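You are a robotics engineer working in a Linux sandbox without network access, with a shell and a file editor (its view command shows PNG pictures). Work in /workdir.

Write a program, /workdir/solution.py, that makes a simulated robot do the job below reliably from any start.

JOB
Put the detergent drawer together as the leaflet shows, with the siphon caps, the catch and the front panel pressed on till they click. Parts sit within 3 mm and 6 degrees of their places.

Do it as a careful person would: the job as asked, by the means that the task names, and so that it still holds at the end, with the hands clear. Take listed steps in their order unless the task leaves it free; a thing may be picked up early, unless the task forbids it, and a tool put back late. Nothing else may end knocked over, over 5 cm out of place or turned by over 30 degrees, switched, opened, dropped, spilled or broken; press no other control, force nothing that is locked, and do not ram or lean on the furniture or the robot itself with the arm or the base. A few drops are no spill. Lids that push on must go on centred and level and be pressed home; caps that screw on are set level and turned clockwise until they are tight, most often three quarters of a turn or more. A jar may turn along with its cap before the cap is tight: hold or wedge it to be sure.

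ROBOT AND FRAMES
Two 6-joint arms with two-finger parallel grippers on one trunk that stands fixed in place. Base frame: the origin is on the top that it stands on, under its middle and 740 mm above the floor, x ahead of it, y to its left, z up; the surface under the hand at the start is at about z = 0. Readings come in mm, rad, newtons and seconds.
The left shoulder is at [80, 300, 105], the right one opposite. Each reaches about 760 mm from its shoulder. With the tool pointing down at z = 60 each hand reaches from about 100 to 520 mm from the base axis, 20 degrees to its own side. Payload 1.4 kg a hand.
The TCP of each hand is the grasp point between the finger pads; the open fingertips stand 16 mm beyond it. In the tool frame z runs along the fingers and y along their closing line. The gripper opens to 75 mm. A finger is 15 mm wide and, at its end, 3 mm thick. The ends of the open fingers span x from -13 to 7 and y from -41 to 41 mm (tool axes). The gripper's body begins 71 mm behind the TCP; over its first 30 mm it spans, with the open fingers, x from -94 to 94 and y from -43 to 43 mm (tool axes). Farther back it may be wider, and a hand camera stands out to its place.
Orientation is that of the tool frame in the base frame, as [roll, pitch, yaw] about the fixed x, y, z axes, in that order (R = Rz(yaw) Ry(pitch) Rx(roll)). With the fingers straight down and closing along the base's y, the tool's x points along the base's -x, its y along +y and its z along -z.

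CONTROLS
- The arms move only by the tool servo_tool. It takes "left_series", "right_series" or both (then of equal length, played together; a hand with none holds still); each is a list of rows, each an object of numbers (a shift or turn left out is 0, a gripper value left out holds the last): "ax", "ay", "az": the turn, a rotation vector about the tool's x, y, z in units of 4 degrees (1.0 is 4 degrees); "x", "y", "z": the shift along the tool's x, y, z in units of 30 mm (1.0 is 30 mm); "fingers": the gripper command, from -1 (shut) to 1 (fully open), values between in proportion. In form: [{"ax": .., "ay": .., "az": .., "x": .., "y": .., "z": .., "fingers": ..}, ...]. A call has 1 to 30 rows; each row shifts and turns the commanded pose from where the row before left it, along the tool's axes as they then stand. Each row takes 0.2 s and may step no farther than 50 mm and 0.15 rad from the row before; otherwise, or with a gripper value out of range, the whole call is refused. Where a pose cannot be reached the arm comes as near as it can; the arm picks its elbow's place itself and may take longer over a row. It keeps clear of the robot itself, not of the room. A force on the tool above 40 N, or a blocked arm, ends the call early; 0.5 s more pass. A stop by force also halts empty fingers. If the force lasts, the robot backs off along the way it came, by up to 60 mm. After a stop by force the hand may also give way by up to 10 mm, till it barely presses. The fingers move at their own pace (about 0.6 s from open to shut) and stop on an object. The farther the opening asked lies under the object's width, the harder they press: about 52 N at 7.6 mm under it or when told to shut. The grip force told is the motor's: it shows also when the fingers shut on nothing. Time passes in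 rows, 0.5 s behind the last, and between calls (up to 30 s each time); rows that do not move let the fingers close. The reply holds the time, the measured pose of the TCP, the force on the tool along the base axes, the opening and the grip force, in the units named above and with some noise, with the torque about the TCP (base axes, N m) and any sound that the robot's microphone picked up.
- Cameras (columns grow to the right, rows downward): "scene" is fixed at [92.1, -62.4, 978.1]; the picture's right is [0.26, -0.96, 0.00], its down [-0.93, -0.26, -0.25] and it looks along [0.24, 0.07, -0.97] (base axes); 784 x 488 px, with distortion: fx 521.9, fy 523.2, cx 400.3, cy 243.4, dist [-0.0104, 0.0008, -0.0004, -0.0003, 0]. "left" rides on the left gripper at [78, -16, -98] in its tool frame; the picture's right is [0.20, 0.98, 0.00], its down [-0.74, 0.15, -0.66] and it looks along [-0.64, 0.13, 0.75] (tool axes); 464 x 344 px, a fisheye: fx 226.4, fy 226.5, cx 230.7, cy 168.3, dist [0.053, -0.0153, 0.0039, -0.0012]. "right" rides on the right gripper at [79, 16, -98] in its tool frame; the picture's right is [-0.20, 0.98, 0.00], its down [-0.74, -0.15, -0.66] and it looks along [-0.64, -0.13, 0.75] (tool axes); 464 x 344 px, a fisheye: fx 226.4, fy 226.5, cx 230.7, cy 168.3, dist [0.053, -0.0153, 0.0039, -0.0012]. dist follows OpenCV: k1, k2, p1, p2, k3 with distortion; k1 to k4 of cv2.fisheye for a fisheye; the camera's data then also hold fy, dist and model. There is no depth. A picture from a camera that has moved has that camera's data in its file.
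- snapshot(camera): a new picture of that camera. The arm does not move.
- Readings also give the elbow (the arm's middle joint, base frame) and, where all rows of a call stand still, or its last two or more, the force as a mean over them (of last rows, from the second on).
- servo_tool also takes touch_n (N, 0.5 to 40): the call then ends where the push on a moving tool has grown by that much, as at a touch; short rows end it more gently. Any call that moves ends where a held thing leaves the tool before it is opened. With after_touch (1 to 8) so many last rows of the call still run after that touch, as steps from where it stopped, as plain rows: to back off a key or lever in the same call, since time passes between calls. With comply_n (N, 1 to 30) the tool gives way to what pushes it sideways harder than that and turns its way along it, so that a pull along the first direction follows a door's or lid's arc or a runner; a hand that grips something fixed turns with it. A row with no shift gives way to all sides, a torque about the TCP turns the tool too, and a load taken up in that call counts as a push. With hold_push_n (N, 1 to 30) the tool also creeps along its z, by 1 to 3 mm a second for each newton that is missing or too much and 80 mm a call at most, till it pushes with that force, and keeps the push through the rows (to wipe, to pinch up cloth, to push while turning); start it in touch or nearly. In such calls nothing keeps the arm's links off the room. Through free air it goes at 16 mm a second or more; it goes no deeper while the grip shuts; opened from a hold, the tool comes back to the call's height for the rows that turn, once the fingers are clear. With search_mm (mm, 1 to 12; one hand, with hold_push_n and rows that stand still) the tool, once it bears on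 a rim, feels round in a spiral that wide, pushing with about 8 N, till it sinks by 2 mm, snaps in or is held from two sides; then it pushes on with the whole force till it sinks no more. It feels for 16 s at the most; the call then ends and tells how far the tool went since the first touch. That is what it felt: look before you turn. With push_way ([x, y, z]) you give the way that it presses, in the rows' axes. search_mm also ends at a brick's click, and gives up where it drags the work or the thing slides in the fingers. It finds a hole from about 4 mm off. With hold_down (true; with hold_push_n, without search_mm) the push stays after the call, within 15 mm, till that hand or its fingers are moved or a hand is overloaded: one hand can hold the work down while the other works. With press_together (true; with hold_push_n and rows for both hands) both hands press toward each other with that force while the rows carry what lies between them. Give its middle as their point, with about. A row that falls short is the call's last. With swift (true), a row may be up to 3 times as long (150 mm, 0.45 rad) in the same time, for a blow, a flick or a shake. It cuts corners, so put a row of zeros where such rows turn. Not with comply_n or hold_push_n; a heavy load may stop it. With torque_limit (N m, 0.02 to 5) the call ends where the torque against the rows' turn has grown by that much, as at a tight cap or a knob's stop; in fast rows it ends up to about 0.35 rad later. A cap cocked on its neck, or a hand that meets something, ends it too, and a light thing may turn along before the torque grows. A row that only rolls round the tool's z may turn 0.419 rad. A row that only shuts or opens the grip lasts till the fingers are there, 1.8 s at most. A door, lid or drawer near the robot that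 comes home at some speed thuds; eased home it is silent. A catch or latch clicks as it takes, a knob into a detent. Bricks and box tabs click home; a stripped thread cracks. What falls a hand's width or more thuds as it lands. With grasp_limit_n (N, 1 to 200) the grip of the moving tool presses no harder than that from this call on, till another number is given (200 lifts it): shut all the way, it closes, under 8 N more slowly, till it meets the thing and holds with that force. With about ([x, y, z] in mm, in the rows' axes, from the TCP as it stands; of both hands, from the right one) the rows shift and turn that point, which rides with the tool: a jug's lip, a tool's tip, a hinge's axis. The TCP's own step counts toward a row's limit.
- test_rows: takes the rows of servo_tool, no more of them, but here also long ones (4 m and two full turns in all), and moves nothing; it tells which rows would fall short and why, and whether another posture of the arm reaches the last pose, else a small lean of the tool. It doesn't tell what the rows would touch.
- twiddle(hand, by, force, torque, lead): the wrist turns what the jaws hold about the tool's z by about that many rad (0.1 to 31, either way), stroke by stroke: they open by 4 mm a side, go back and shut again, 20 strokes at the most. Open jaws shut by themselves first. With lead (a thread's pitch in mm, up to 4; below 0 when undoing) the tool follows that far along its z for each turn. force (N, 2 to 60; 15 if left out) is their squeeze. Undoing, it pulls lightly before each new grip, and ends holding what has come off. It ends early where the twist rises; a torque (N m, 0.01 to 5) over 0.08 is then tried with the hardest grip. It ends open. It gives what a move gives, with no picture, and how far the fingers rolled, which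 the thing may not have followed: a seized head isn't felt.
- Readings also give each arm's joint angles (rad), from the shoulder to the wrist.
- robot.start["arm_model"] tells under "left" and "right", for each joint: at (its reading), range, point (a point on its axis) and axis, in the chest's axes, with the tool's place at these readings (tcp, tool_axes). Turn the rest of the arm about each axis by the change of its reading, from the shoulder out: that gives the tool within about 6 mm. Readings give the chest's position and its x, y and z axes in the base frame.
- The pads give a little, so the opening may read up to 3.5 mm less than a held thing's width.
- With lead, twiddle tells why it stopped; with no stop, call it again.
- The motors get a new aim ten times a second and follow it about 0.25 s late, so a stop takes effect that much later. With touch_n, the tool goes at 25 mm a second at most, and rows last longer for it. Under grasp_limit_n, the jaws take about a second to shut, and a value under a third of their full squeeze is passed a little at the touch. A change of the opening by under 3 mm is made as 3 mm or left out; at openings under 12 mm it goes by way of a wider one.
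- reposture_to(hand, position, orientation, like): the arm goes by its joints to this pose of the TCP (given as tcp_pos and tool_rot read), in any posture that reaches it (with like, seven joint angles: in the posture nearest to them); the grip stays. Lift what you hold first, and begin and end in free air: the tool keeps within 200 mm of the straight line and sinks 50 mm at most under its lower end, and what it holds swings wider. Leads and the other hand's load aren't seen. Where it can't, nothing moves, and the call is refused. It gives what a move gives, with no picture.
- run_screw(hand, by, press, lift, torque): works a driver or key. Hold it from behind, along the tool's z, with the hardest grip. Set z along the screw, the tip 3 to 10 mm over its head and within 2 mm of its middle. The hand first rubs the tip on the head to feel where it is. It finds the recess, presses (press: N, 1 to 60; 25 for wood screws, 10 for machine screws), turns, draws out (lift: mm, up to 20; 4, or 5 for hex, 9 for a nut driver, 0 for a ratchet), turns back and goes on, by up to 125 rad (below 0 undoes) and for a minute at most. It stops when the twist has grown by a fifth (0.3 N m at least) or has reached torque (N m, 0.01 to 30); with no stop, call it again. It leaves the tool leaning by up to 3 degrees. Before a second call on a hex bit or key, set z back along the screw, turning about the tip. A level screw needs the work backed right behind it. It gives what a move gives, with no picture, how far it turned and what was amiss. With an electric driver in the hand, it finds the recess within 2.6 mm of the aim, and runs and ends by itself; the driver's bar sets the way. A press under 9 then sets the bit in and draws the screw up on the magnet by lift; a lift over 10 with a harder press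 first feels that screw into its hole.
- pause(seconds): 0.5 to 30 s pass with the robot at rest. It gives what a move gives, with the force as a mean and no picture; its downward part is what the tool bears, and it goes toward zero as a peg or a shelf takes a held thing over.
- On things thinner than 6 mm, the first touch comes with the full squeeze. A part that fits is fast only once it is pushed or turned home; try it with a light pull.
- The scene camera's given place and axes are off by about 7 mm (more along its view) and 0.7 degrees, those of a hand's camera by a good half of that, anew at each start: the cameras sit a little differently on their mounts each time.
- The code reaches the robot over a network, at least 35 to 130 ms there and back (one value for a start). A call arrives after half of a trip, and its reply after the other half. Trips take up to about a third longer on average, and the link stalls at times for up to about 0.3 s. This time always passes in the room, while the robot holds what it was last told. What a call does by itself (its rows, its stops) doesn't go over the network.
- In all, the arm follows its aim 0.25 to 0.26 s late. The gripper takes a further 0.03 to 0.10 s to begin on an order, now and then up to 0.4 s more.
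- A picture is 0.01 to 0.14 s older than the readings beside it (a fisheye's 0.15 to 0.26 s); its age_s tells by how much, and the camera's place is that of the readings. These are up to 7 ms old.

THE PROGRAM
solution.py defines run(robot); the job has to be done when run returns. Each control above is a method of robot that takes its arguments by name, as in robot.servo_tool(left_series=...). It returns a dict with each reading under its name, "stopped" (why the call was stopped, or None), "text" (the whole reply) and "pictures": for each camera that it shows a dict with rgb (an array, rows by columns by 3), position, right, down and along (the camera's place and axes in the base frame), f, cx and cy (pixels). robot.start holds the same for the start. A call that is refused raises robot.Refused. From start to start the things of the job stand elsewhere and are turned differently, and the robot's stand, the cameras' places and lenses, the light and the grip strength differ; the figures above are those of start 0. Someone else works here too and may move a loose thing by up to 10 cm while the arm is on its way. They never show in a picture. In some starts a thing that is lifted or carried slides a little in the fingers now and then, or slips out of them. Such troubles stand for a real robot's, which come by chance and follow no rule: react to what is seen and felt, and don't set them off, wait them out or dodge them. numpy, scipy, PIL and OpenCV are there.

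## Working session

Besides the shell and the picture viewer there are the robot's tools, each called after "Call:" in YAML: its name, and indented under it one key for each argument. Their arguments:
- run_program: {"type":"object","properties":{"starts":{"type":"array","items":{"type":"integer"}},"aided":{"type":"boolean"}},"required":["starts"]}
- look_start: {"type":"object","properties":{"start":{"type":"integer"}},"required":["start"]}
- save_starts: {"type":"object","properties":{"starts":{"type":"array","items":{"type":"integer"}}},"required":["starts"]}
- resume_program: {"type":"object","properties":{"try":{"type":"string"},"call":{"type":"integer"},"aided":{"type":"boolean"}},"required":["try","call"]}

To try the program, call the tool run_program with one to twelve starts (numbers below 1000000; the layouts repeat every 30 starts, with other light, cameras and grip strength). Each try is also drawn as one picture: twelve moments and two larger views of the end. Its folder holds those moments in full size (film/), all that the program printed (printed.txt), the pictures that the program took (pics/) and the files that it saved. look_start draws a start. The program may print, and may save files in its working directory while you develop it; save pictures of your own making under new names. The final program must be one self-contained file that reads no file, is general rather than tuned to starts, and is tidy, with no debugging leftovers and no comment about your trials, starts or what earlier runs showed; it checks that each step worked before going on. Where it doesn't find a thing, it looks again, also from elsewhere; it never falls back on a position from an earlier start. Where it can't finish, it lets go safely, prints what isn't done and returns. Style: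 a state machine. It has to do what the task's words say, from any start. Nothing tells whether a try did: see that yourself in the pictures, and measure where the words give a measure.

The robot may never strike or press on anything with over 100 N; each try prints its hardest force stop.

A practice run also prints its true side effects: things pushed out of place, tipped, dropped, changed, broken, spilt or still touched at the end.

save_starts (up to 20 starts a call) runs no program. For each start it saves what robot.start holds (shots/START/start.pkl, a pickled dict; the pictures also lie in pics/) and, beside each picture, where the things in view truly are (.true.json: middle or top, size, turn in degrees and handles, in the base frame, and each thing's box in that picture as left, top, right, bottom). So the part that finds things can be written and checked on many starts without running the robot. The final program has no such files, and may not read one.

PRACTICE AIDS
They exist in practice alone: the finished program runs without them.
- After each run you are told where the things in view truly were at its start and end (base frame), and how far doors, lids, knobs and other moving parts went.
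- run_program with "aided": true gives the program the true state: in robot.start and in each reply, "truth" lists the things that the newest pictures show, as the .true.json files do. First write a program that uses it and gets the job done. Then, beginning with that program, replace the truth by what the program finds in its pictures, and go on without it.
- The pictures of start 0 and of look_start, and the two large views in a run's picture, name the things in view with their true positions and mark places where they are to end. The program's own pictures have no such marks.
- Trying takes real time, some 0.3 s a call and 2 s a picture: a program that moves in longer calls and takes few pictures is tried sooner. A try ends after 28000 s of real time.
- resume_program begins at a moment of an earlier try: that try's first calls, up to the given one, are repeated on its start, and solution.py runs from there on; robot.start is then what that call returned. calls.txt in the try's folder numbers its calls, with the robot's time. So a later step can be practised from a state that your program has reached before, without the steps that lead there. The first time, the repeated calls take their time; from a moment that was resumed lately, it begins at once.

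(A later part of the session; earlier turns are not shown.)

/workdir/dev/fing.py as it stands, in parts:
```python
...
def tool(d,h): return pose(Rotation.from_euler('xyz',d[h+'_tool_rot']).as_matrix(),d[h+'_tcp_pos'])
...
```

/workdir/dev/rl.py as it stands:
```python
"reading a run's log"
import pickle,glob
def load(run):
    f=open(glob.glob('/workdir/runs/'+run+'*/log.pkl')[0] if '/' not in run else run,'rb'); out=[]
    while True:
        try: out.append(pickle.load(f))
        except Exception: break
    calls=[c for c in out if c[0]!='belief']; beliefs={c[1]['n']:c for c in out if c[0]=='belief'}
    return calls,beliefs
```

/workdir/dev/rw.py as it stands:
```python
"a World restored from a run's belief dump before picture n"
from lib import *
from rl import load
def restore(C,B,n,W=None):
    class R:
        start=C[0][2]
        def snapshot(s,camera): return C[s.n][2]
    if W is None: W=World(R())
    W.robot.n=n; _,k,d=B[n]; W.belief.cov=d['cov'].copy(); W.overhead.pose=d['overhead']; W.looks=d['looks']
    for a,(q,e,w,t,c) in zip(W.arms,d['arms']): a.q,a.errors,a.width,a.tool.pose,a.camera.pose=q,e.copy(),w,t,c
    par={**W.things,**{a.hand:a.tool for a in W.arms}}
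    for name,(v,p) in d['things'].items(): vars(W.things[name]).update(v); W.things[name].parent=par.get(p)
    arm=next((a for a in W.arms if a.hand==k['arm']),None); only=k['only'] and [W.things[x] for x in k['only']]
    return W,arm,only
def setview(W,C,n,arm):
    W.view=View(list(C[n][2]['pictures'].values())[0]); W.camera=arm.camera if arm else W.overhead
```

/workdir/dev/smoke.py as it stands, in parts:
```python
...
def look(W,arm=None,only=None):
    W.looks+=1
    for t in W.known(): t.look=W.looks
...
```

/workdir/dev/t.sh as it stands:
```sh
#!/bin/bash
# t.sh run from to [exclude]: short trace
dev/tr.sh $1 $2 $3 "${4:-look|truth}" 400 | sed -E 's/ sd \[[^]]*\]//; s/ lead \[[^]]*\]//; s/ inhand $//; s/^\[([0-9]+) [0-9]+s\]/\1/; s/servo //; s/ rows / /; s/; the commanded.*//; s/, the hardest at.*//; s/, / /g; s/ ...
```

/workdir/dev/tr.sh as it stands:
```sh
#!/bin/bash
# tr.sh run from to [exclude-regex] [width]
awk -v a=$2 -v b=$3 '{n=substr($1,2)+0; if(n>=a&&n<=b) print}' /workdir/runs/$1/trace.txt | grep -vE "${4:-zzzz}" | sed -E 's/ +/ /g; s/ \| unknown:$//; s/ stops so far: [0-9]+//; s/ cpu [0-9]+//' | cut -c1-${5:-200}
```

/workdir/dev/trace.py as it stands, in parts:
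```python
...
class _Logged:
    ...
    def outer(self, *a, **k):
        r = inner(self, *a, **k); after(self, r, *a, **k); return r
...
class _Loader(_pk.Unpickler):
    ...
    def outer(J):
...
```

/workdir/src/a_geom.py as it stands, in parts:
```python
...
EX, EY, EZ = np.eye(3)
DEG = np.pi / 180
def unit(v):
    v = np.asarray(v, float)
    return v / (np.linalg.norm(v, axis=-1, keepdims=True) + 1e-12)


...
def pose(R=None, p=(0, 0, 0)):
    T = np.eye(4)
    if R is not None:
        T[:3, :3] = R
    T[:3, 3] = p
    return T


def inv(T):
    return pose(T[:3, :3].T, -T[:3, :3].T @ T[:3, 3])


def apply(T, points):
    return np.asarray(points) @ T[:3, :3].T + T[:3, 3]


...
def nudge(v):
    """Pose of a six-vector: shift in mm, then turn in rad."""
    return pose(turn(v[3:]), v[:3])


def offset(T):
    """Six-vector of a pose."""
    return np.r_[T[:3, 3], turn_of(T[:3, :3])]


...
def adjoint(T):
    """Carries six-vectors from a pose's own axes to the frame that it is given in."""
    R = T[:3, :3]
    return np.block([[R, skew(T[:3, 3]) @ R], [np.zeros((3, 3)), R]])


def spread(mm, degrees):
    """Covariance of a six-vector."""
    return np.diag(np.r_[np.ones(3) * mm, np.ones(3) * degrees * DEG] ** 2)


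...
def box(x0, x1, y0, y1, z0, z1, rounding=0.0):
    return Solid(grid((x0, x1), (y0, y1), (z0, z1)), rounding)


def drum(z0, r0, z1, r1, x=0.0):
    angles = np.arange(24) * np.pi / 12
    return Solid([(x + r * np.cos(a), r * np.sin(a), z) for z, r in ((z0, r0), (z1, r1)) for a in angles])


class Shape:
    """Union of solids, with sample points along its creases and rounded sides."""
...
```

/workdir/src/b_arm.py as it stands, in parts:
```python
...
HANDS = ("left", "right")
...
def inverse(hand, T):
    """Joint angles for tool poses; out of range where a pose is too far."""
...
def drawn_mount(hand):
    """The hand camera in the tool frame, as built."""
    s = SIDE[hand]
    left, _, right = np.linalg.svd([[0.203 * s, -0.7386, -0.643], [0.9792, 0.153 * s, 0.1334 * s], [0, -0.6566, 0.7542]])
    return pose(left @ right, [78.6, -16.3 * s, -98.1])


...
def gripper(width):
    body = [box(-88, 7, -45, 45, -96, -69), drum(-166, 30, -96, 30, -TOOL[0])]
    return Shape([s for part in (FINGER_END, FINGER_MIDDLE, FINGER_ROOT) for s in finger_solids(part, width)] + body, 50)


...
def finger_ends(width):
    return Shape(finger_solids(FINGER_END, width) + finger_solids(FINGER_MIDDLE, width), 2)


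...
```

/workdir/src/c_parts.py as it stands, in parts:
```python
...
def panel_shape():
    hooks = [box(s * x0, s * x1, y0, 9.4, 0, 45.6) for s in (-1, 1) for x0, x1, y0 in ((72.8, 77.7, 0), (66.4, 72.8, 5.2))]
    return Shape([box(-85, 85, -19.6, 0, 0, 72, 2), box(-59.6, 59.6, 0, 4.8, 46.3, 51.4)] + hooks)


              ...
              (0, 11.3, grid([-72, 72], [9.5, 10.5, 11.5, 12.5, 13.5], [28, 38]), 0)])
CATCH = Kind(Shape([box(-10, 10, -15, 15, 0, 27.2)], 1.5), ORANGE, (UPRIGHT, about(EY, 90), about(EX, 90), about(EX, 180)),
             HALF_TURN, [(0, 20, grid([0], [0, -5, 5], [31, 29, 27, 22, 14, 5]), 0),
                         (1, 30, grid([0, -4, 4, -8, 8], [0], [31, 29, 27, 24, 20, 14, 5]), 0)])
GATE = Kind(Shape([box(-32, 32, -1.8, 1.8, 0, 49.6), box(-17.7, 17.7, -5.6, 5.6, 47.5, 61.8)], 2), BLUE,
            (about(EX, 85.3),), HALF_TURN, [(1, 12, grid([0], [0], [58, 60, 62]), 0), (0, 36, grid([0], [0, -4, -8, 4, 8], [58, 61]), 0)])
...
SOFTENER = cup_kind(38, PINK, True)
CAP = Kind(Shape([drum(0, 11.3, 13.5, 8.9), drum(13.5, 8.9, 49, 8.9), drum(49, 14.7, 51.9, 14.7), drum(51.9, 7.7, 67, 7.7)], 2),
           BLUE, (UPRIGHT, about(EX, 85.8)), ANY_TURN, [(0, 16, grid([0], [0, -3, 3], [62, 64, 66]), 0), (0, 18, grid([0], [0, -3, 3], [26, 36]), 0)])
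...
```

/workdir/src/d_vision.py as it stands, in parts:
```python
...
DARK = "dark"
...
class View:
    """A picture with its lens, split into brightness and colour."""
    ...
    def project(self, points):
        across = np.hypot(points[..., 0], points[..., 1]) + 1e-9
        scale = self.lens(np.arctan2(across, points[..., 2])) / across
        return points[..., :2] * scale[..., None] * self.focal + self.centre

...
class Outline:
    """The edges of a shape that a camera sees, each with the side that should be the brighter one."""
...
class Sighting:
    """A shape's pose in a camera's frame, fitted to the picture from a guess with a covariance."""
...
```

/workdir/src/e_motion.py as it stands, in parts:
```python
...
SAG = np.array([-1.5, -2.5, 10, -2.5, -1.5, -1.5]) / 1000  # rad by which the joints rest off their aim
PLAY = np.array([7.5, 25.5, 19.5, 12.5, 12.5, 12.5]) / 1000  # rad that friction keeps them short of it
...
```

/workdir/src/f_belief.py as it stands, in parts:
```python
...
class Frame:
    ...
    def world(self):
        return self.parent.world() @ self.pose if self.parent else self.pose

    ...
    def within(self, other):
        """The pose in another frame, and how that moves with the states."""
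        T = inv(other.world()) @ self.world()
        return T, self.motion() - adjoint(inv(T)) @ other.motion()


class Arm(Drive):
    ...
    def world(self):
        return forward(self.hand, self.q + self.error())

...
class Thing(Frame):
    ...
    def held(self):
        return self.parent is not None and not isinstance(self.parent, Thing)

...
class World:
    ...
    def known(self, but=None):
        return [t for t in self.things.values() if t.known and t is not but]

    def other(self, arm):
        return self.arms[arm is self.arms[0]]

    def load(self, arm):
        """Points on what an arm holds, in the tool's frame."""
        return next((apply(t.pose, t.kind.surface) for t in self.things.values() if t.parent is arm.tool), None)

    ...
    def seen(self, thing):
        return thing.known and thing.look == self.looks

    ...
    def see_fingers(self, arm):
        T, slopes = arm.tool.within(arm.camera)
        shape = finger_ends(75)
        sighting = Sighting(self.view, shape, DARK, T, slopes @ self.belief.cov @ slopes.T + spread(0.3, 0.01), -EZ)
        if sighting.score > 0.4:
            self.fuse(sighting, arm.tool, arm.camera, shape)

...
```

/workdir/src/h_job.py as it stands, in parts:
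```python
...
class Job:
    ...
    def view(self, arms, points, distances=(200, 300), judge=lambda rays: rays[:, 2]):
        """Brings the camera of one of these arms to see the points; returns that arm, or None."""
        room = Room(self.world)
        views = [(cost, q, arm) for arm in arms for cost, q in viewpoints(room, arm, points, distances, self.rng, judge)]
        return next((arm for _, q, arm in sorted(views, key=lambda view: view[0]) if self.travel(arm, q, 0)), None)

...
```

View /workdir/view/a.png

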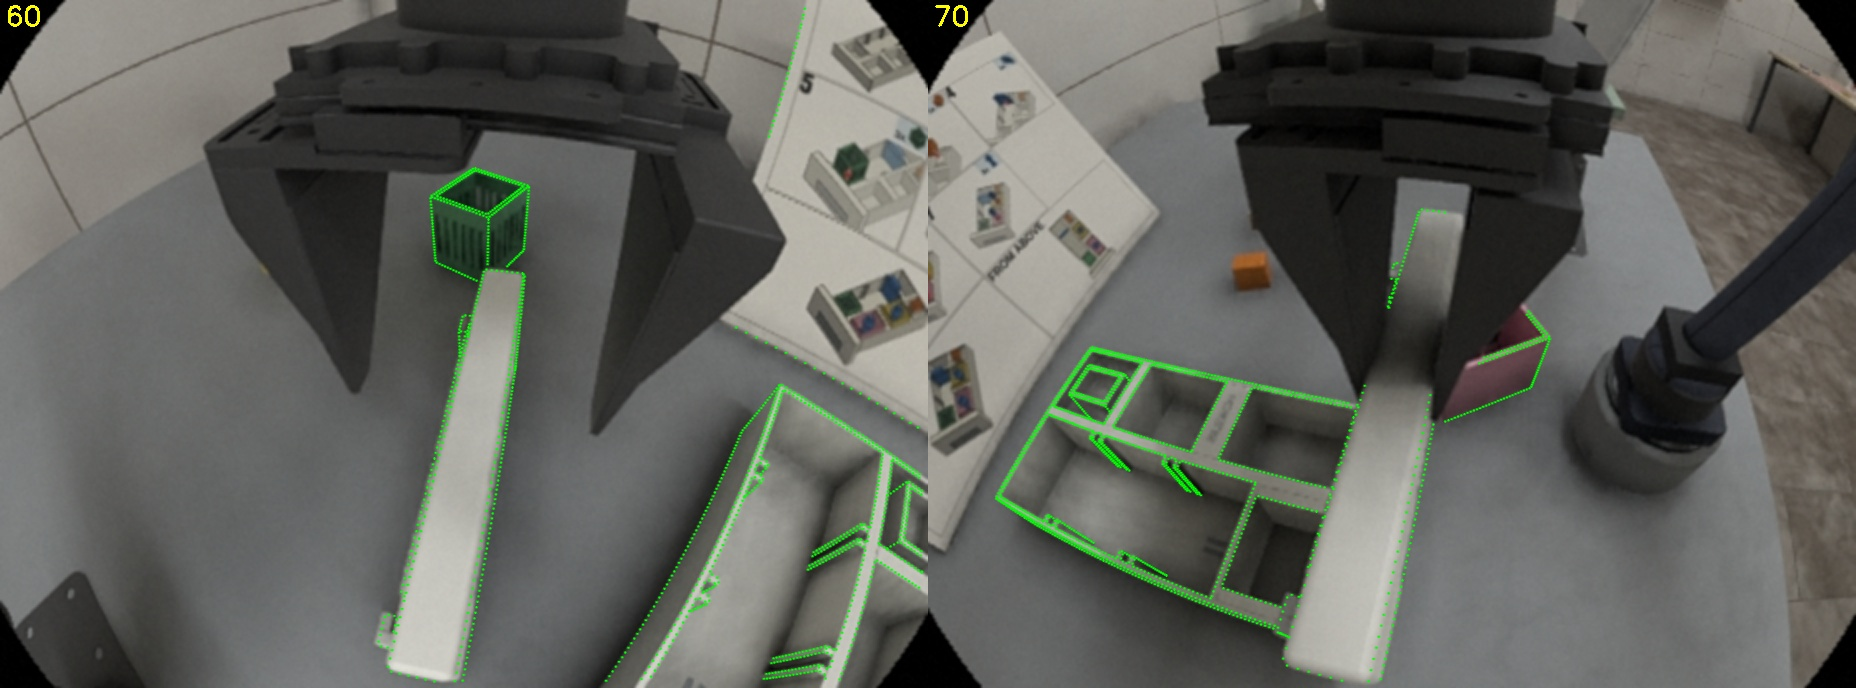

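View /workdir/view/b.png

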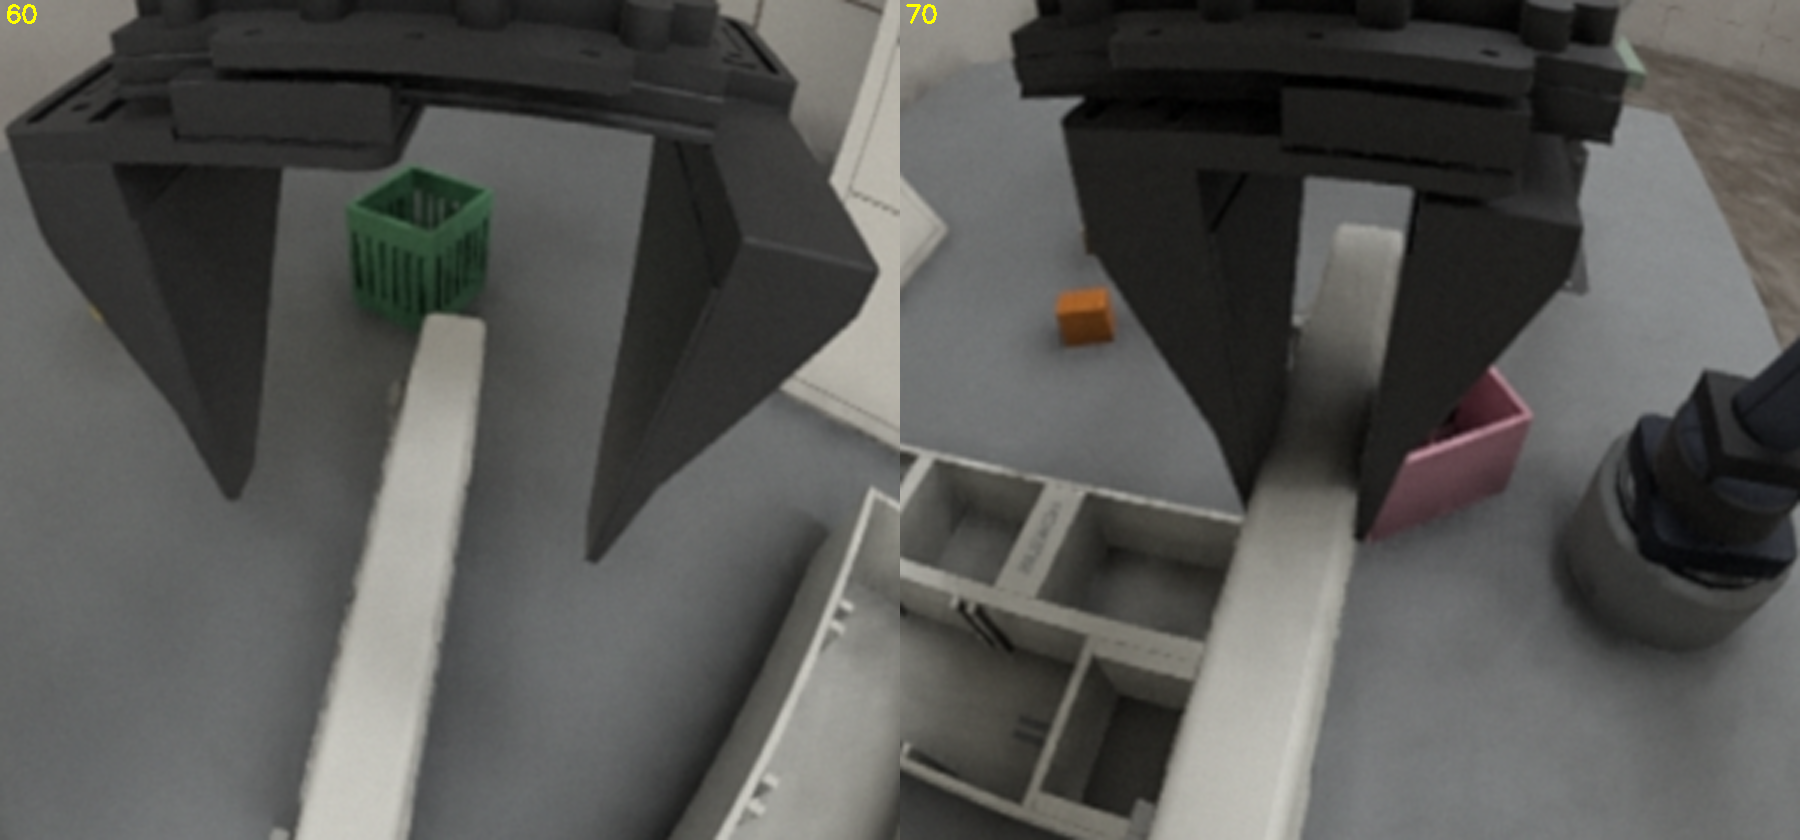

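```bash
cd /workdir; python3 - <<'E'
import re
p='src/c_parts.py'; s=open(p).read()
s=s.replace("Shape([box(-10, 10, -15, 15, 0, 27.2)], 1.5)","Shape([box(-10, 10, -15, 15, 0, 27.7, 1.6)], 1.5)")
s=s.replace("box(-32, 32, -1.8, 1.8, 0, 49.6), box(-17.7, 17.7, -5.6, 5.6, 47.5, 61.8)","box(-32, 32, -1.8, 1.8, 0, 49.6, 1), box(-17.7, 17.7, -5.6, 5.6, 47.5, 61.8, 1.5)")
s=s.replace("drum(13.5, 8.9, 49, 8.9), drum(49, 14.7, 51.9, 14.7), drum(51.9, 7.7, 67, 7.7)","drum(13.5, 8.9, 48.8, 8.9), drum(48.8, 14.95, 52, 14.95), drum(52, 7.7, 67, 7.7)")
s=s.replace("box(-85, 85, -19.6, 0, 0, 72, 2)","box(-85, 85, -19.6, 0, 0, 72, 2.5)")
open(p,'w').write(s)
E
cd dev; cat > fz.py <<'E'
"the working hand's fingers as the helper sees them, against the belief"
from rw import *
rows=[];ims=[]
for run in sys.argv[1:]:
    C,B=load(run); W=None; last=-99; rr=[]
    for n in sorted(n for n in B if B[n][1]['arm'] and n<len(C)):
        W,arm,only=restore(C,B,n,W); o=W.other(arm); held=[t for t in W.things.values() if t.parent is o.tool]
        if not held or n<last+25 or n-1 not in B: continue
        W.look(arm,only)
        if not W.seen(held[0]) or not W.seen(W.drawer): continue
        T,sl=o.tool.within(arm.camera); shape=finger_ends(round(o.width)); cam=inv(arm.camera.world())
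        scr=[(t.kind.shape,cam@t.world(),0.3) for t in W.known()]+[(gripper(round(o.width)),T,-0.5)]
        s=Sighting(W.view,shape,DARK,T,spread(2.5,.3),-EZ,scr)
        if s.score<.55: continue
        last=n; d=offset(inv(T)@s.pose); ray=unit(inv(T)[:3,3]); e=d[:3]-ray*(ray@d[:3]); rows.append((ray,e)); rr.append((ray,e))
        if len(ims)<12 and len(rr)%4==1:
            z=5; c=W.view.project(apply(T,[0,0,0])); im=cv2.resize(W.view.rgb[:,:,::-1],None,fx=z,fy=z,interpolation=cv2.INTER_CUBIC)
            for u in Outline(W.view,shape,DARK,T,-EZ,scr).uv: cv2.circle(im,tuple(int(a) for a in((u+.5)*z-.5)*16),16,(0,255,0),-1,cv2.LINE_AA,4)
            ims.append(cv2.getRectSubPix(im,(400,400),tuple(c*z))[::-1,::-1])
    def fit(rows):
        A=np.vstack([np.eye(3)-np.outer(r,r) for r,e in rows]); b=np.concatenate([e for r,e in rows]); x=np.linalg.solve(A.T@A+.01*np.eye(3),A.T@b); return x,np.std(A@x-b)*1.22
    if rr: print(run,len(rr),*fit(rr),[a.tool.pose[:3,3].round(1) for a in W.arms])
print('all',*fit(rows))
while len(ims)%4: ims.append(ims[0]*0)
cv2.imwrite('/workdir/view/a.png',np.vstack([np.hstack(ims[i:i+4]) for i in range(0,len(ims),4)]))
E
python3 fz.py 017_start120 017_start123 017_start124 017_start125 017_start126 017_start129 017_start130
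```

```text
017_start124 2 [-0.77 -0.93  1.9 ] 0.2710179241923622 [array([ 0.5,  0. , -1.5]), array([-0. ,  0.4, -2.2])]
017_start125 2 [2.8  1.29 3.37] 0.7874340776856087 [array([ 0. , -0.3, -2.9]), array([-0.4,  0.6, -1.6])]
017_start126 3 [-0.95 -1.37  1.33] 0.15992231549909774 [array([ 0.1,  0.1, -1.3]), array([ 0.3,  0.8, -2.7])]
017_start129 1 [-0.81  0.05  1.53] 0.011806798303332934 [array([ 0. , -0.2, -1.1]), array([-0.3,  1. , -1.5])]
017_start130 1 [-1.05  0.21  1.31] 0.011786984830822007 [array([-0.1,  0. , -3.8]), array([ 0.2,  0.9, -3.1])]
all [-0.08  0.26  2.03] 1.015974600807719
```

View /workdir/view/a.png

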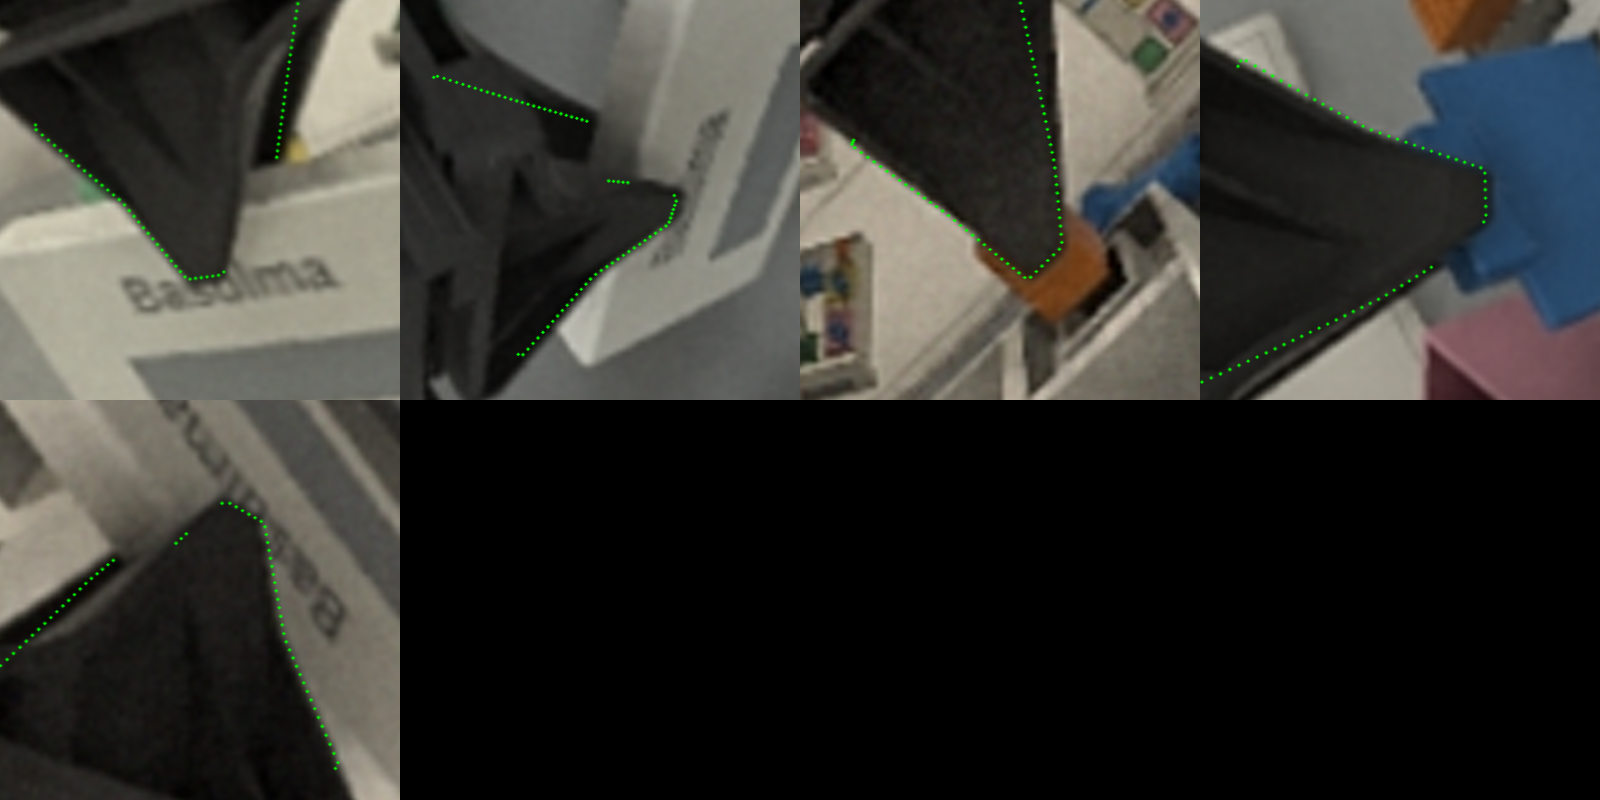

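```bash
cd /workdir/dev; cat > fz2.py <<'E'
from rw import *
runs=sorted(os.path.basename(r) for r in glob.glob('/workdir/runs/017*'))
for w in (75,76,77):
  res={'left':[],'right':[]}
  for run in runs:
    f=open('/workdir/runs/%s/log.pkl'%run,'rb'); st=pickle.load(f)[2]
    if w==75:
        C,B=load(run); n=min(max(B),450); d=B[n][2]; res.setdefault('fin',[]).append([np.r_[a[3][:3,3],a[4][:3,3]] for a in d['arms']]); 
        if run==runs[0]: FIN=[]
        FIN.append([a[3]@a[4] for a in d['arms']]); del C,B
    for k,h in enumerate(HANDS):
        v=View(st['pictures'][h]); cam=FIN[runs.index(run)][k]; T=inv(cam)
        A=adjoint(np.eye(4)); s=Sighting(v,finger_ends(w),DARK,T,spread(3,.05),-EZ); s=Sighting(v,finger_ends(w),DARK,s.pose,spread(2,.05),-EZ)
        res[h].append(np.r_[(cam@s.pose)[:3,3],s.score])
  print(w,*[(h,np.mean(res[h],0),np.std(res[h],0)[:3]) for h in HANDS])
E
python3 fz2.py
```

```text
Traceback (most recent call last):
  File "/workdir/dev/fz2.py", line 8, in <module>
    C,B=load(run); n=min(max(B),450); d=B[n][2]; res.setdefault('fin',[]).append([np.r_[a[3][:3,3],a[4][:3,3]] for a in d['arms']]);
                                        ~^^^
KeyError: 450
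```

```bash
cd /workdir/dev; sed -i 's/n=min(max(B),450)/n=max(m for m in B if m<450)/' fz2.py; python3 fz2.py
```

```text
75 ('left', array([ 0.46, -0.16, -2.5 ,  0.55]), array([0.37, 0.21, 1.22])) ('right', array([ 0.41,  0.79, -2.67,  0.59]), array([0.63, 0.56, 1.15]))
76 ('left', array([-0.55,  0.06, -0.92,  0.56]), array([0.35, 0.23, 1.23])) ('right', array([-0.58,  0.54, -1.13,  0.59]), array([0.62, 0.56, 1.16]))
77 ('left', array([-1.58,  0.29,  0.71,  0.56]), array([0.35, 0.25, 1.23])) ('right', array([-1.57,  0.29,  0.48,  0.6 ]), array([0.61, 0.55, 1.13]))
```

```bash
cd /workdir/dev; cat > fz3.py <<'E'
from rw import *
ims=[]
for run in sys.argv[1:]:
    st=pickle.load(open('/workdir/runs/%s/log.pkl'%run,'rb'))[2]
    for h in HANDS:
        v=View(st['pictures'][h]); T=inv(drawn_mount(h)); sh=finger_ends(76.3); s=Sighting(v,sh,DARK,T,spread(4,.4),-EZ)
        z=4; im=cv2.resize(np.clip(v.rgb[:,:,::-1]*1.8,0,255).astype(np.uint8),None,fx=z,fy=z,interpolation=cv2.INTER_CUBIC)
        o=Outline(v,sh,DARK,s.pose,-EZ)
        for u in o.uv: cv2.circle(im,tuple(int(a) for a in((u+.5)*z-.5)*16),16,(0,255,0),-1,cv2.LINE_AA,4)
        ims.append(cv2.getRectSubPix(im,(940,520),tuple(v.project(apply(s.pose,[-5,0,-12]))*z))[::-1,::-1]); print(run,h,s.score,st[h+'_gripper_width'])
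cv2.imwrite('/workdir/view/a.png',np.vstack([np.hstack(ims[i:i+2]) for i in range(0,len(ims),2)]))
E
python3 fz3.py 017_start120 017_start125
```

```text
017_start120 left 0.5888446110300143 74.9
017_start120 right 0.6083730438840076 74.9
017_start125 left 0.5555639697170262 75.0
017_start125 right 0.6171122838853541 75.0
```

View /workdir/view/a.png

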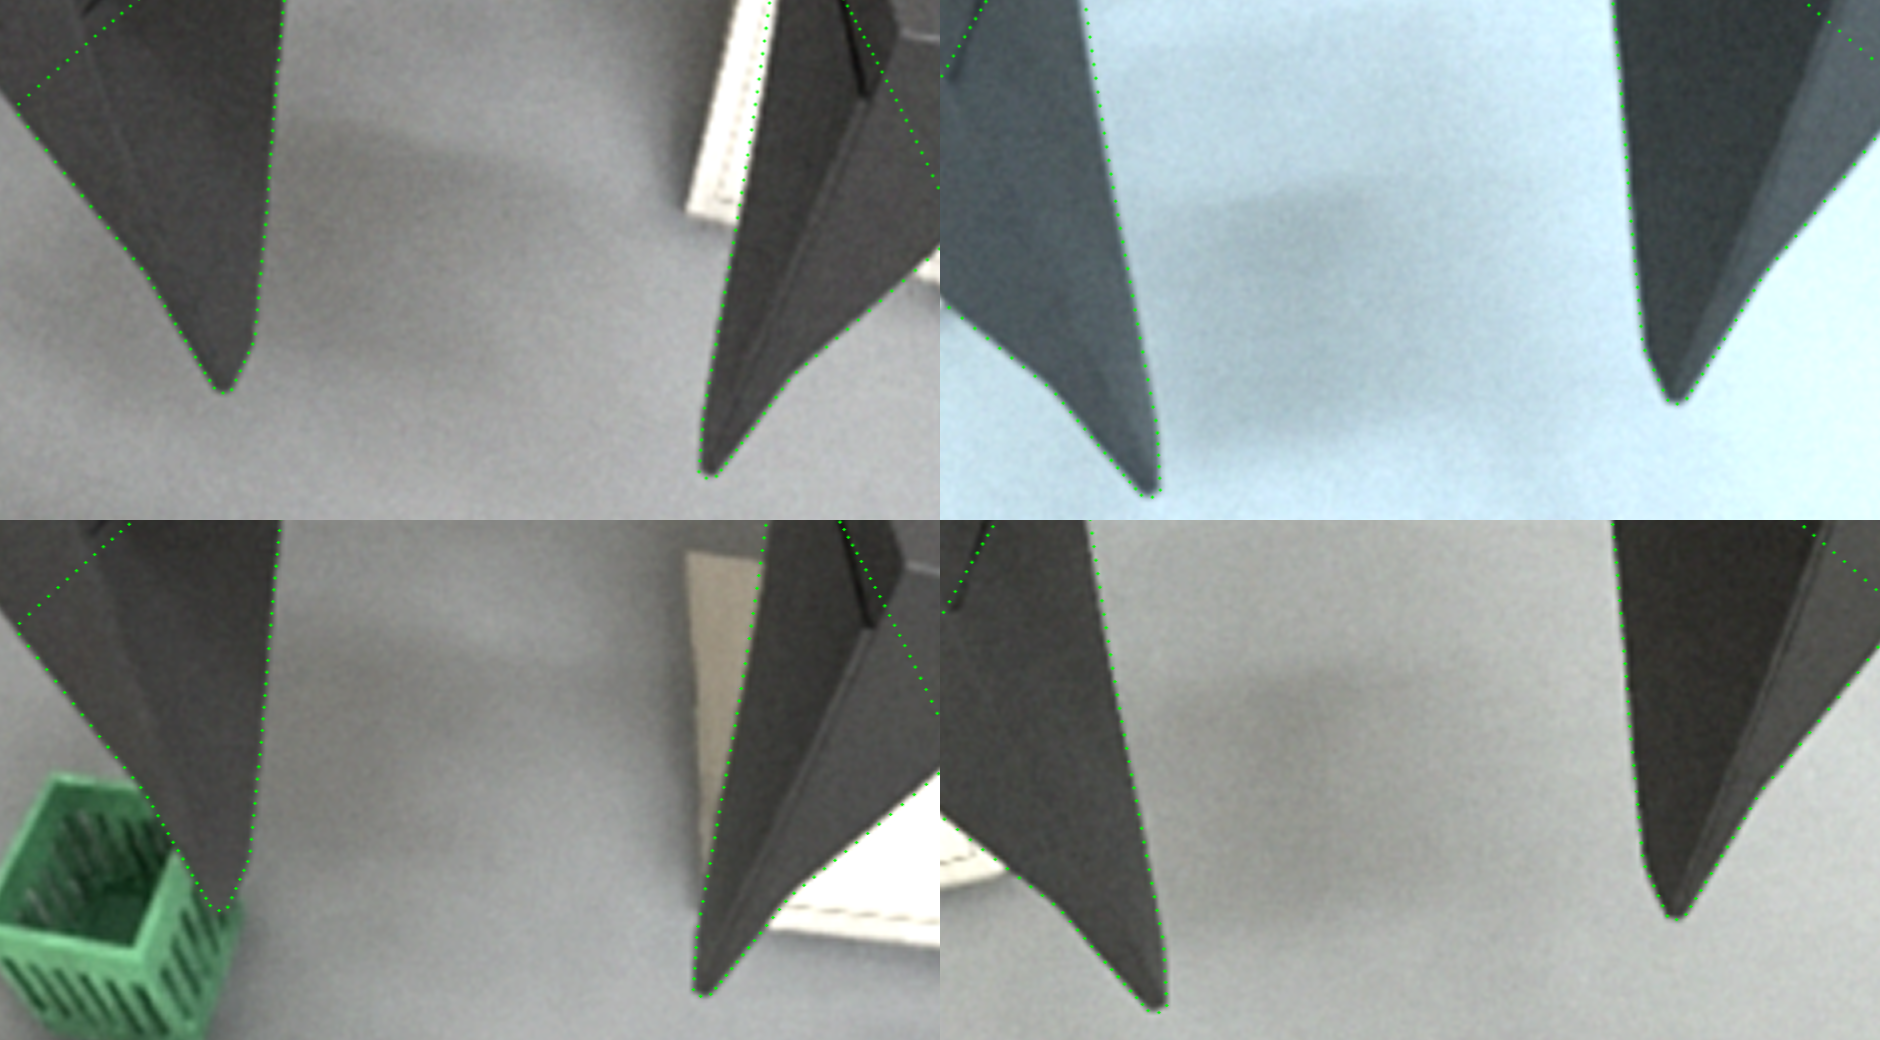

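```bash
cd /workdir; sed -i 's/shape = finger_ends(75)/shape = finger_ends(OPEN + 1.3)/' src/f_belief.py; for s in 120 124 125 126 129 130 122 123; do grep -h "sink to 0.3" runs/017_start$s/trace.txt | awk '{printf "%s ", $7}'; echo; done; dev/t.sh 017_start120 288 301 'look|truth' 140; dev/t.sh 017_start124 416 431 'look|truth' 140;  dev/t.sh 017_start120 12 19 'truth' 200
```

```text
0.9 1.3 -0.5 0.6 -0.0 -0.4 0.2 -4.6 0.9 0.8 0.3 1.0 -0.8 
2.0 1.9 -0.3 1.8 1.8 2.5 1.8 -0.3 0.7 1.4 2.0 0.0 2.2 -1.1 0.8 
0.0 1.9 -0.1 3.0 1.2 0.5 -0.6 0.5 -0.0 1.8 -0.5 
0.6 0.7 0.6 0.8 -0.0 -0.1 1.3 1.4 0.2 0.8 -0.0 0.8 0.9 -0.3 -0.6 1.6 
1.0 1.4 0.9 1.3 0.1 0.9 0.5 2.2 -0.4 0.4 
-0.2 -2.0 -0.3 -0.6 1.5 0.9 -0.4 1.0 -0.6 1.8 -0.0 1.2 0.9 
1.9 2.4 -0.3 -0.3 
1.3 2.2 1.2 -1.0 2.5 1.0 -1.1 -0.1 0.9 -0.4 1.7 0.1 -0.1 0.7 
288 checked basket taps 0 [-0.43 -0.76 0.48 -0.16 0.23 0.12] next_step
288 next_step basket
288 plan bleach cup
288 plan bleach cup left w 50 pad [0. 0. 55.] +30 +30 [479. -26. 28.] final
288 reach bleach cup
289 r 20 [272.1 -445.0 389.1] F [1.2 2.0 -4.5] w 0.0 37.6 
290 l 30 [454.3 -30.4 114.1] F [-10.5 4.6 -4.4] w 74.9 0.0 
291 l 2 [469.0 -28.2 113.5] F [-11.5 4.5 -3.0] w 74.9 0.2 
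292 grip bleach cup
293 l 4 [472.1 -24.2 87.3] F [-5.9 2.1 -1.3] w 70.1 0.1 
294 l 8 [472.0 -26.4 82.6] F [6.2 -2.3 1.4] w 70.1 0.1 
295 off 2.38 [2.02 0.82 23.49] [0.06 0.1 0.77]
296 l 8 [471.2 -27.8 76.5] F [9.9 -3.0 1.4] w 70.1 0.0 
297 off 1.57 [1.22 -0.86 17.14] [0.13 -0.16 -0.11]
298 l 5 [468.8 -27.1 54.4] F [12.0 -3.4 1.0] w 70.1 0.0 
298 glide short by [1.4 0.4 4.9]
298 sink to 0.3 got -4.6
300 l 7 [469.8 -27.4 105.1] F [-0.2 1.1 -3.0] w 70.1 0.1 
301 plan bleach cup
301 plan bleach cup right w 60 pad [0. 0. 57.] -30 -30 [479. -25. 28.] final
301 reach bleach cup
416 checked basket taps 1 [0.46 -0.43 0.62 0.04 -0.14 0.02] next_step
416 next_step basket
416 plan bleach cup
416 plan bleach cup left w 50 pad [0. 0. 57.] -15 -15 [457. 253. 28.] final
416 reach bleach cup
417 r 16 [279.9 -450.0 386.4] F [0.5 3.4 -5.9] w 0.0 35.8 
418 l 9 [466.9 238.6 116.0] F [-8.9 0.9 -2.4] w 75.0 0.0 
419 grip bleach cup
420 l 5 [466.0 238.1 97.3] F [6.7 0.0 2.6] w 70.1 0.0 
421 l 8 [463.3 237.6 82.7] F [-1.7 1.0 2.6] w 70.1 0.1 
422 off 4.78 [-2.23 4.09 19.43] [-0.02 0.57 0.53]
423 l 8 [467.4 233.2 84.1] F [0.6 -0.4 1.9] w 70.1 0.0 
424 off 2.06 [2.03 -0.03 20.05] [-0.02 -0.14 -0.07]
425 l 8 [464.9 233.4 82.4] F [-1.3 0.3 2.0] w 70.1 0.1 
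426 off 0.67 [-0.62 0.06 18.36] [0.11 0.34 0. ]
427 l 5 [466.8 233.0 65.6] F [0.2 -0.8 2.4] w 70.1 0.1 
427 glide short by [-1.3 0.3 -1.1]
427 sink to 0.3 got 1.4
429 l 3 [466.5 232.9 68.2] F [6.6 -0.5 1.7] w 70.1 0.1 
429 glide short by [-0.9 0.5 -4. ]
429 sink to -0.3 got 3.7
430 l 6 [469.5 232.5 108.4] F [-1.6 1.4 -3.6] w 70.1 0.2 
431 plan bleach cup
431 plan bleach cup left w 50 pad [0. 0. 57.] -15 -15 [455. 253. 28.] final
431 reach bleach cup
12 look scene drawer:0.69/63%/x1 panel:0.90/51%/x1 softener:0.92/100%/x0 basket:0.92/100%/x3 bleach:0.92/100%/x1 stand:0.88/70%/x0 gate:0.76/76%/x1 first:0.78/100%/x1 second:0.72/100%/x3 leaflet:0.81/
12 search
12 next_step
12 plan panel
12 plan panel left w 11 pad [72. 14. 38.] +45 -45 [240. 242. 14.] [219. 245. 0.]
12 reach panel
13 l 16 [169.1 275.5 109.1] F [1.4 0.3 2.2] w 74.9 0.1 
14 look left drawer:0.93/36%/x8 panel:0.89/89%/x5
14 grip panel
15 l 7 [166.4 272.0 99.5] F [0.7 0.9 2.2] w 30.7 0.0 
15 recover panel
16 l 3 [166.0 271.7 100.6] F [0.2 -0.9 -2.0] w 30.7 0.1 
16 inspect panel
17 repos l 0 [165.8 271.7 100.7] F [-0.5 -0.8 -0.5] w 30.7 0.1 
18 l 29 [208.6 273.6 111.6] F [0.7 2.2 2.5] w 0.0 40.1 
19 look left drawer:0.92/69%/x2 panel:0.82/97%/x2 basket:0.74/37%/x7 bleach:0.80/54%/x1 leaflet:0.91/32%/x24
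19 plan panel
19 plan panel left w 11 pad [-72. 10. 28.] +15 +15 [239. 242. 14.] [285. 455. 20.]
19 reach panel
```

```bash
cd /workdir/dev; cat > ld.py <<'E'
"how the lead after a sink follows from those after the approaches before it"
from rw import *
import re
X=[]
for run in sys.argv[1:]:
    C,B=load(run); st=C[0][2]; tr=open('/workdir/runs/%s/trace.txt'%run).read()
    sinks={int(m[1]) for m in re.finditer(r'\[(\d+) \d+s\]   sink to 0.3 ',tr)}|{int(m[1]) for m in re.finditer(r'\[(\d+) \d+s\]   sink to ([\d.]+) got ([\d.]+)',tr) if float(m[3])<float(m[2])+3}
    def T(r,h): return pose(Rotation.from_euler('xyz',r[h+'_tool_rot']).as_matrix(),r[h+'_tcp_pos'])
    aim={h:T(st,h) for h in HANDS}; hist={h:[] for h in HANDS}
    for n,(name,k,r) in enumerate(C):
        if name!='servo_tool': 
            if name=='reposture_to': break
            continue
        if r['stopped']: break
        h='left' if 'left_series' in k else 'right'; rows=k[h+'_series']; qs=[inverse(h,aim[h])]
        for row in rows:
            aim[h]=aim[h]@nudge(np.array([row.get(a,0) for a in('x','y','z','ax','ay','az')])*np.r_[[30]*3,[4*DEG]*3]); qs.append(inverse(h,aim[h]))
        q=inverse(h,T(r,h)); way=np.sign(qs[-1]-q-np.r_[-SAG]); d=qs[-1]-q-way*PLAY
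        app=8<=len(rows)<=9 and n not in sinks
        if n in sinks and hist[h]: X.append((list(hist[h]),way,d,q,h))
        hist[h]=hist[h]+[(way,d)] if app else []
print(len(X))
for j in range(6):
    rows=[(H[-1][1][j],np.mean([x[1][j] for x in H[:-1]]),d[j]) for H,way,d,q,h in X if len(H)>1 and all(x[0][j]==way[j] for x in H)]
    R=np.array(rows)*1000; A=np.c_[R[:,:2],np.ones(len(R))]; c=np.linalg.lstsq(A,R[:,2],rcond=None)[0]
    print(j,len(R),'coef last,earlier,const',c,'res',np.std(A@c-R[:,2]).round(2),'last only',np.std(R[:,2]-R[:,0]).round(2),'mean',np.std(R[:,2]-R[:,:2].mean(1)).round(2),'sd',np.std(R[:,2]).round(1))
E
python3 ld.py 017_start12{0,1,2,3,4,5,6,7,8,9} 017_start13{0,1} 016_start10{0,1,2,3,4,5,6,7,8,9}
```

```text
Traceback (most recent call last):
  File "/workdir/dev/ld.py", line 6, in <module>
    C,B=load(run); st=C[0][2]; tr=open('/workdir/runs/%s/trace.txt'%run).read()
        ~~~~^^^^^
  File "/workdir/dev/rl.py", line 4, in load
    f=open(glob.glob('/workdir/runs/'+run+'*/log.pkl')[0] if '/' not in run else run,'rb'); out=[]
           ~~~~~~~~~~~~~~~~~~~~~~~~~~~~~~~~~~~~~~~~~~~^^^
IndexError: list index out of range
```

```bash
cd /workdir/dev; ls ../runs/016_start10*/log.pkl | wc -l; df -h /workdir | tail -1; python3 ld.py $(cd ../runs; ls 01[67]*/log.pkl | cut -d/ -f1)
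```

```text
0
/dev/vda        252G  7.2G   75G   9% /
134
0 78 coef last,earlier,const [ 0.55  0.1  -1.85] res 2.09 last only 2.34 mean 2.33 sd 2.8
1 88 coef last,earlier,const [ 0.41  0.37 -1.44] res 6.1 last only 6.69 mean 6.3 sd 8.2
2 94 coef last,earlier,const [0.26 0.49 0.78] res 6.47 last only 7.7 mean 6.86 sd 9.4
3 92 coef last,earlier,const [ 0.37  0.29 -3.85] res 5.57 last only 6.51 mean 5.98 sd 7.0
4 79 coef last,earlier,const [ 0.53  0.24 -1.93] res 2.63 last only 2.98 mean 2.78 sd 4.0
5 74 coef last,earlier,const [ 0.75  0.08 -2.11] res 2.3 last only 2.45 mean 2.49 sd 4.2ls: cannot access '../runs/016_start10*/log.pkl': No such file or directory
```

```bash
cd /workdir; dev/t.sh 017_start123 451 503 'look|glide' 200 | grep -v "^[0-9]* r 8 \[" | cut -c1-190
```

```text
451 vs truth drawer(12 5 -1 t0/0 y-71/-72) first(13 7 4 t1/0 y19/-165)
451 check first cap
451 checked first cap taps 0 [1.44 0.33 6.11 0.45 -1.2 -0. ] click next_step
451 next_step first cap
451 plan second cap
451 plan second cap right w 16 pad [0. 0. 62.] -41 +45 [544. -82. 13.] final
451 reach second cap
452 l 19 [272.0 441.7 394.4] F [0.8 -1.0 -3.8] w 0.0 41.5
453 r 23 [505.9 -105.0 104.5] F [-0.3 0.1 1.6] w 75.0 0.1
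454 vs truth catch(13 6 -2 t1/0 y-71/-72) second(15 8 -1 t86/86 y120/30)
454 grip second cap
455 r 6 [500.7 -106.0 55.2] F [1.4 2.1 3.1] w 36.0 0.1
457 vs truth second(15 9 -1 t86/86 y120/30)
457 off 3.99 [-1.32 3.52 36.68] [0.82 0.78 -0.81]
459 vs truth second(15 9 -1 t86/86 y120/30)
459 off 2.90 [-1.95 2.05 31.19] [0.28 0.16 -0.18]
460 r 9 [501.3 -110.3 43.1] F [0.6 -0.3 2.5] w 36.0 0.0
461 vs truth second(15 9 -1 t86/86 y120/30)
461 off 1.15 [-1.11 0.24 31.11] [0.08 0.04 -0.02]
462 sink to 0.3 got -0.1
463 vs truth second(15 9 -1 t86/86 y120/30)
463 off 3.83 [-3.18 2.07 -0.13] [0.04 0.19 0.02]
464 r 2 [499.5 -108.5 11.8] F [-0.5 -0.4 3.3] w 15.1 38.6
465 r 11 [499.7 -105.6 110.8] F [0.3 -1.5 -3.3] w 15.1 39.0
465 carry second cap
466 vs truth second(15 9 1 t86/86 y120/95)
467 r 21 [263.9 -35.4 162.4] F [1.2 -1.1 1.2] w 15.1 38.3
468 vs truth drawer(13 4 -1 t0/0 y-71/-72) softener(14 3 -0 t0/0 y109/108) bleach(13 5 -1 t0/0 y-71/-72) basket(13 3 -0 t0/0 y-72/-73) catch(13 6 -2 t1/0 y-71/-72) gate(12 6 -2 t1/0 y-72/107
468 watch second cap
469 r 5 [266.4 -33.9 135.5] F [-0.4 0.7 2.2] w 15.1 38.2
470 l 23 [242.7 56.2 146.5] F [3.7 -0.9 3.9] w 0.0 41.7
471 vs truth drawer(13 4 -1 t0/0 y-71/-72) softener(14 3 -0 t0/0 y109/108) second(14 3 -0 t3/2 y18/-63)
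471 enter second cap
473 vs truth drawer(13 4 -1 t0/0 y-71/-72) softener(14 3 -0 t0/0 y109/108) second(14 3 -1 t2/2 y18/-64)
474 vs truth softener(15 6 -5 t1/0 y109/108) second(14 3 -6 t2/2 y18/-64)
474 off 4.01 [-1.38 3.42 41.22] [-0.8 1.03 -1.6 ] inhand [-3.69 0.69 5.84 1.43 -3.16 1.48]
476 vs truth drawer(12 3 -1 t0/0 y-72/-73) softener(14 5 -5 t1/0 y108/107) second(14 3 -6 t2/4 y19/-63)
477 vs truth softener(15 5 -5 t1/0 y109/107) second(15 4 -5 t2/4 y19/-63)
477 off 4.71 [2.99 3.57 41.78] [1.31 -0.03 0.26] inhand [-3.2 0.76 5.81 1.47 -3.15 1.52]
479 vs truth drawer(13 4 -1 t0/0 y-73/-74) softener(14 4 -5 t1/0 y108/106) second(14 4 -6 t3/3 y18/-64)
480 vs truth softener(14 4 -5 t1/0 y108/106) second(15 4 -5 t2/3 y18/-64)
480 off 0.13 [0.11 0.01 40.49] [0.7 0.82 -0.09] inhand [-2.68 0.78 5.59 1.51 -3.75 1.56]
481 r 10 [265.3 -29.3 115.1] F [0.8 -3.9 10.2] w 14.8 37.7
481 sink to 20.0 got 38.5
481 enter second cap
482 r 9 [267.4 -32.0 118.2] F [0.1 -3.2 7.6] w 14.8 38.0
483 vs truth drawer(14 3 -1 t0/0 y-73/-74) softener(14 3 -4 t1/0 y108/106) second(13 8 -5 t3/6 y18/-66)
484 vs truth softener(14 4 -4 t1/0 y108/106) second(13 8 -5 t3/6 y18/-66)
484 off 4.60 [0.54 4.56 41.4 ] [1.97 0.51 -0.02] inhand [-2.69 0.78 5.37 1.54 -3.79 1.59]
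486 vs truth drawer(15 4 -1 t0/0 y-74/-75) softener(14 5 -4 t1/0 y107/105) second(13 9 -5 t4/6 y17/-67)
487 vs truth softener(14 5 -4 t1/0 y107/105) second(15 7 -3 t5/6 y17/-67)
487 off 6.01 [2. -5.62 43.02] [-5.69 -2.14 0.11] inhand [0.58 1.19 5.71 0.7 -12.44 0.97]
488 r 9 [265.4 -30.6 97.6] F [1.7 -1.4 1.7] w 14.8 37.3
489 vs truth drawer(15 4 -1 t0/0 y-74/-75) softener(15 4 -2 t1/0 y106/105) second(16 6 -3 t3/2 y16/-68)
490 vs truth softener(15 5 -3 t1/0 y107/105) second(15 8 -2 t3/2 y16/-68)
490 off 2.08 [-0.22 1.88 22.26] [-1.94 1.19 -0.9 ] inhand [2.29 1.5 6.8 0.64 -13.44 1.01]
492 vs truth drawer(14 5 -1 t0/0 y-73/-75) softener(14 5 -2 t1/0 y107/105) second(15 5 -3 t2/2 y16/-68)
493 vs truth drawer(13 8 -1 t0/0 y-72/-75) softener(15 7 -2 t1/0 y108/105) second(15 5 -2 t2/2 y16/-68)
493 off 2.89 [-0.67 -2.32 24.72] [-0.6 1.44 -2.37] inhand [0.28 0.61 4.65 0.49 -13.34 0.63]
493 off 2.89 [-0.67 -2.32 24.72] [-0.6 1.44 -2.37] inhand [0.28 0.61 4.65 0.49 -13.34 0.63]
494 r 4 [267.1 -31.3 95.0] F [-4.8 -0.8 0.5] w 14.8 37.6
494 sink to 20.0 got 17.5
494 lower second cap
495 r 9 [266.5 -29.8 78.2] F [-0.1 -1.4 5.4] w 14.8 37.0
495 sink to -3.0 got 0.7
495 press second cap
496 r 3 [266.8 -30.0 75.6] F [-1.9 -3.5 13.5] w 14.8 37.1
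497 r 3 [266.8 -30.7 74.6] F [-1.8 -3.5 17.2] w 14.8 37.6
498 r 3 [266.2 -31.0 73.1] F [1.4 -4.2 21.0] w 14.8 37.1
499 r 3 [264.7 -31.9 69.0] F [1.6 -3.8 25.1] w 14.8 37.2
500 r 3 [264.9 -32.2 68.0] F [-0.2 -3.2 29.2] w 14.8 37.7
501 r 3 [264.8 -32.5 67.3] F [0.9 -4.6 34.8] w 14.8 37.7
502 r 3 [266.5 -30.6 76.0] F [1.9 -1.2 3.2] w 14.8 37.4 stopped in row 3 (right hand): the arm was blocked (hand on something outside)
502 recover second cap
502 start_over second cap
503 r 10 [267.6 -33.3 151.3] F [-1.0 -1.1 -3.2] w 14.8 37.6
503 carry second cap
```

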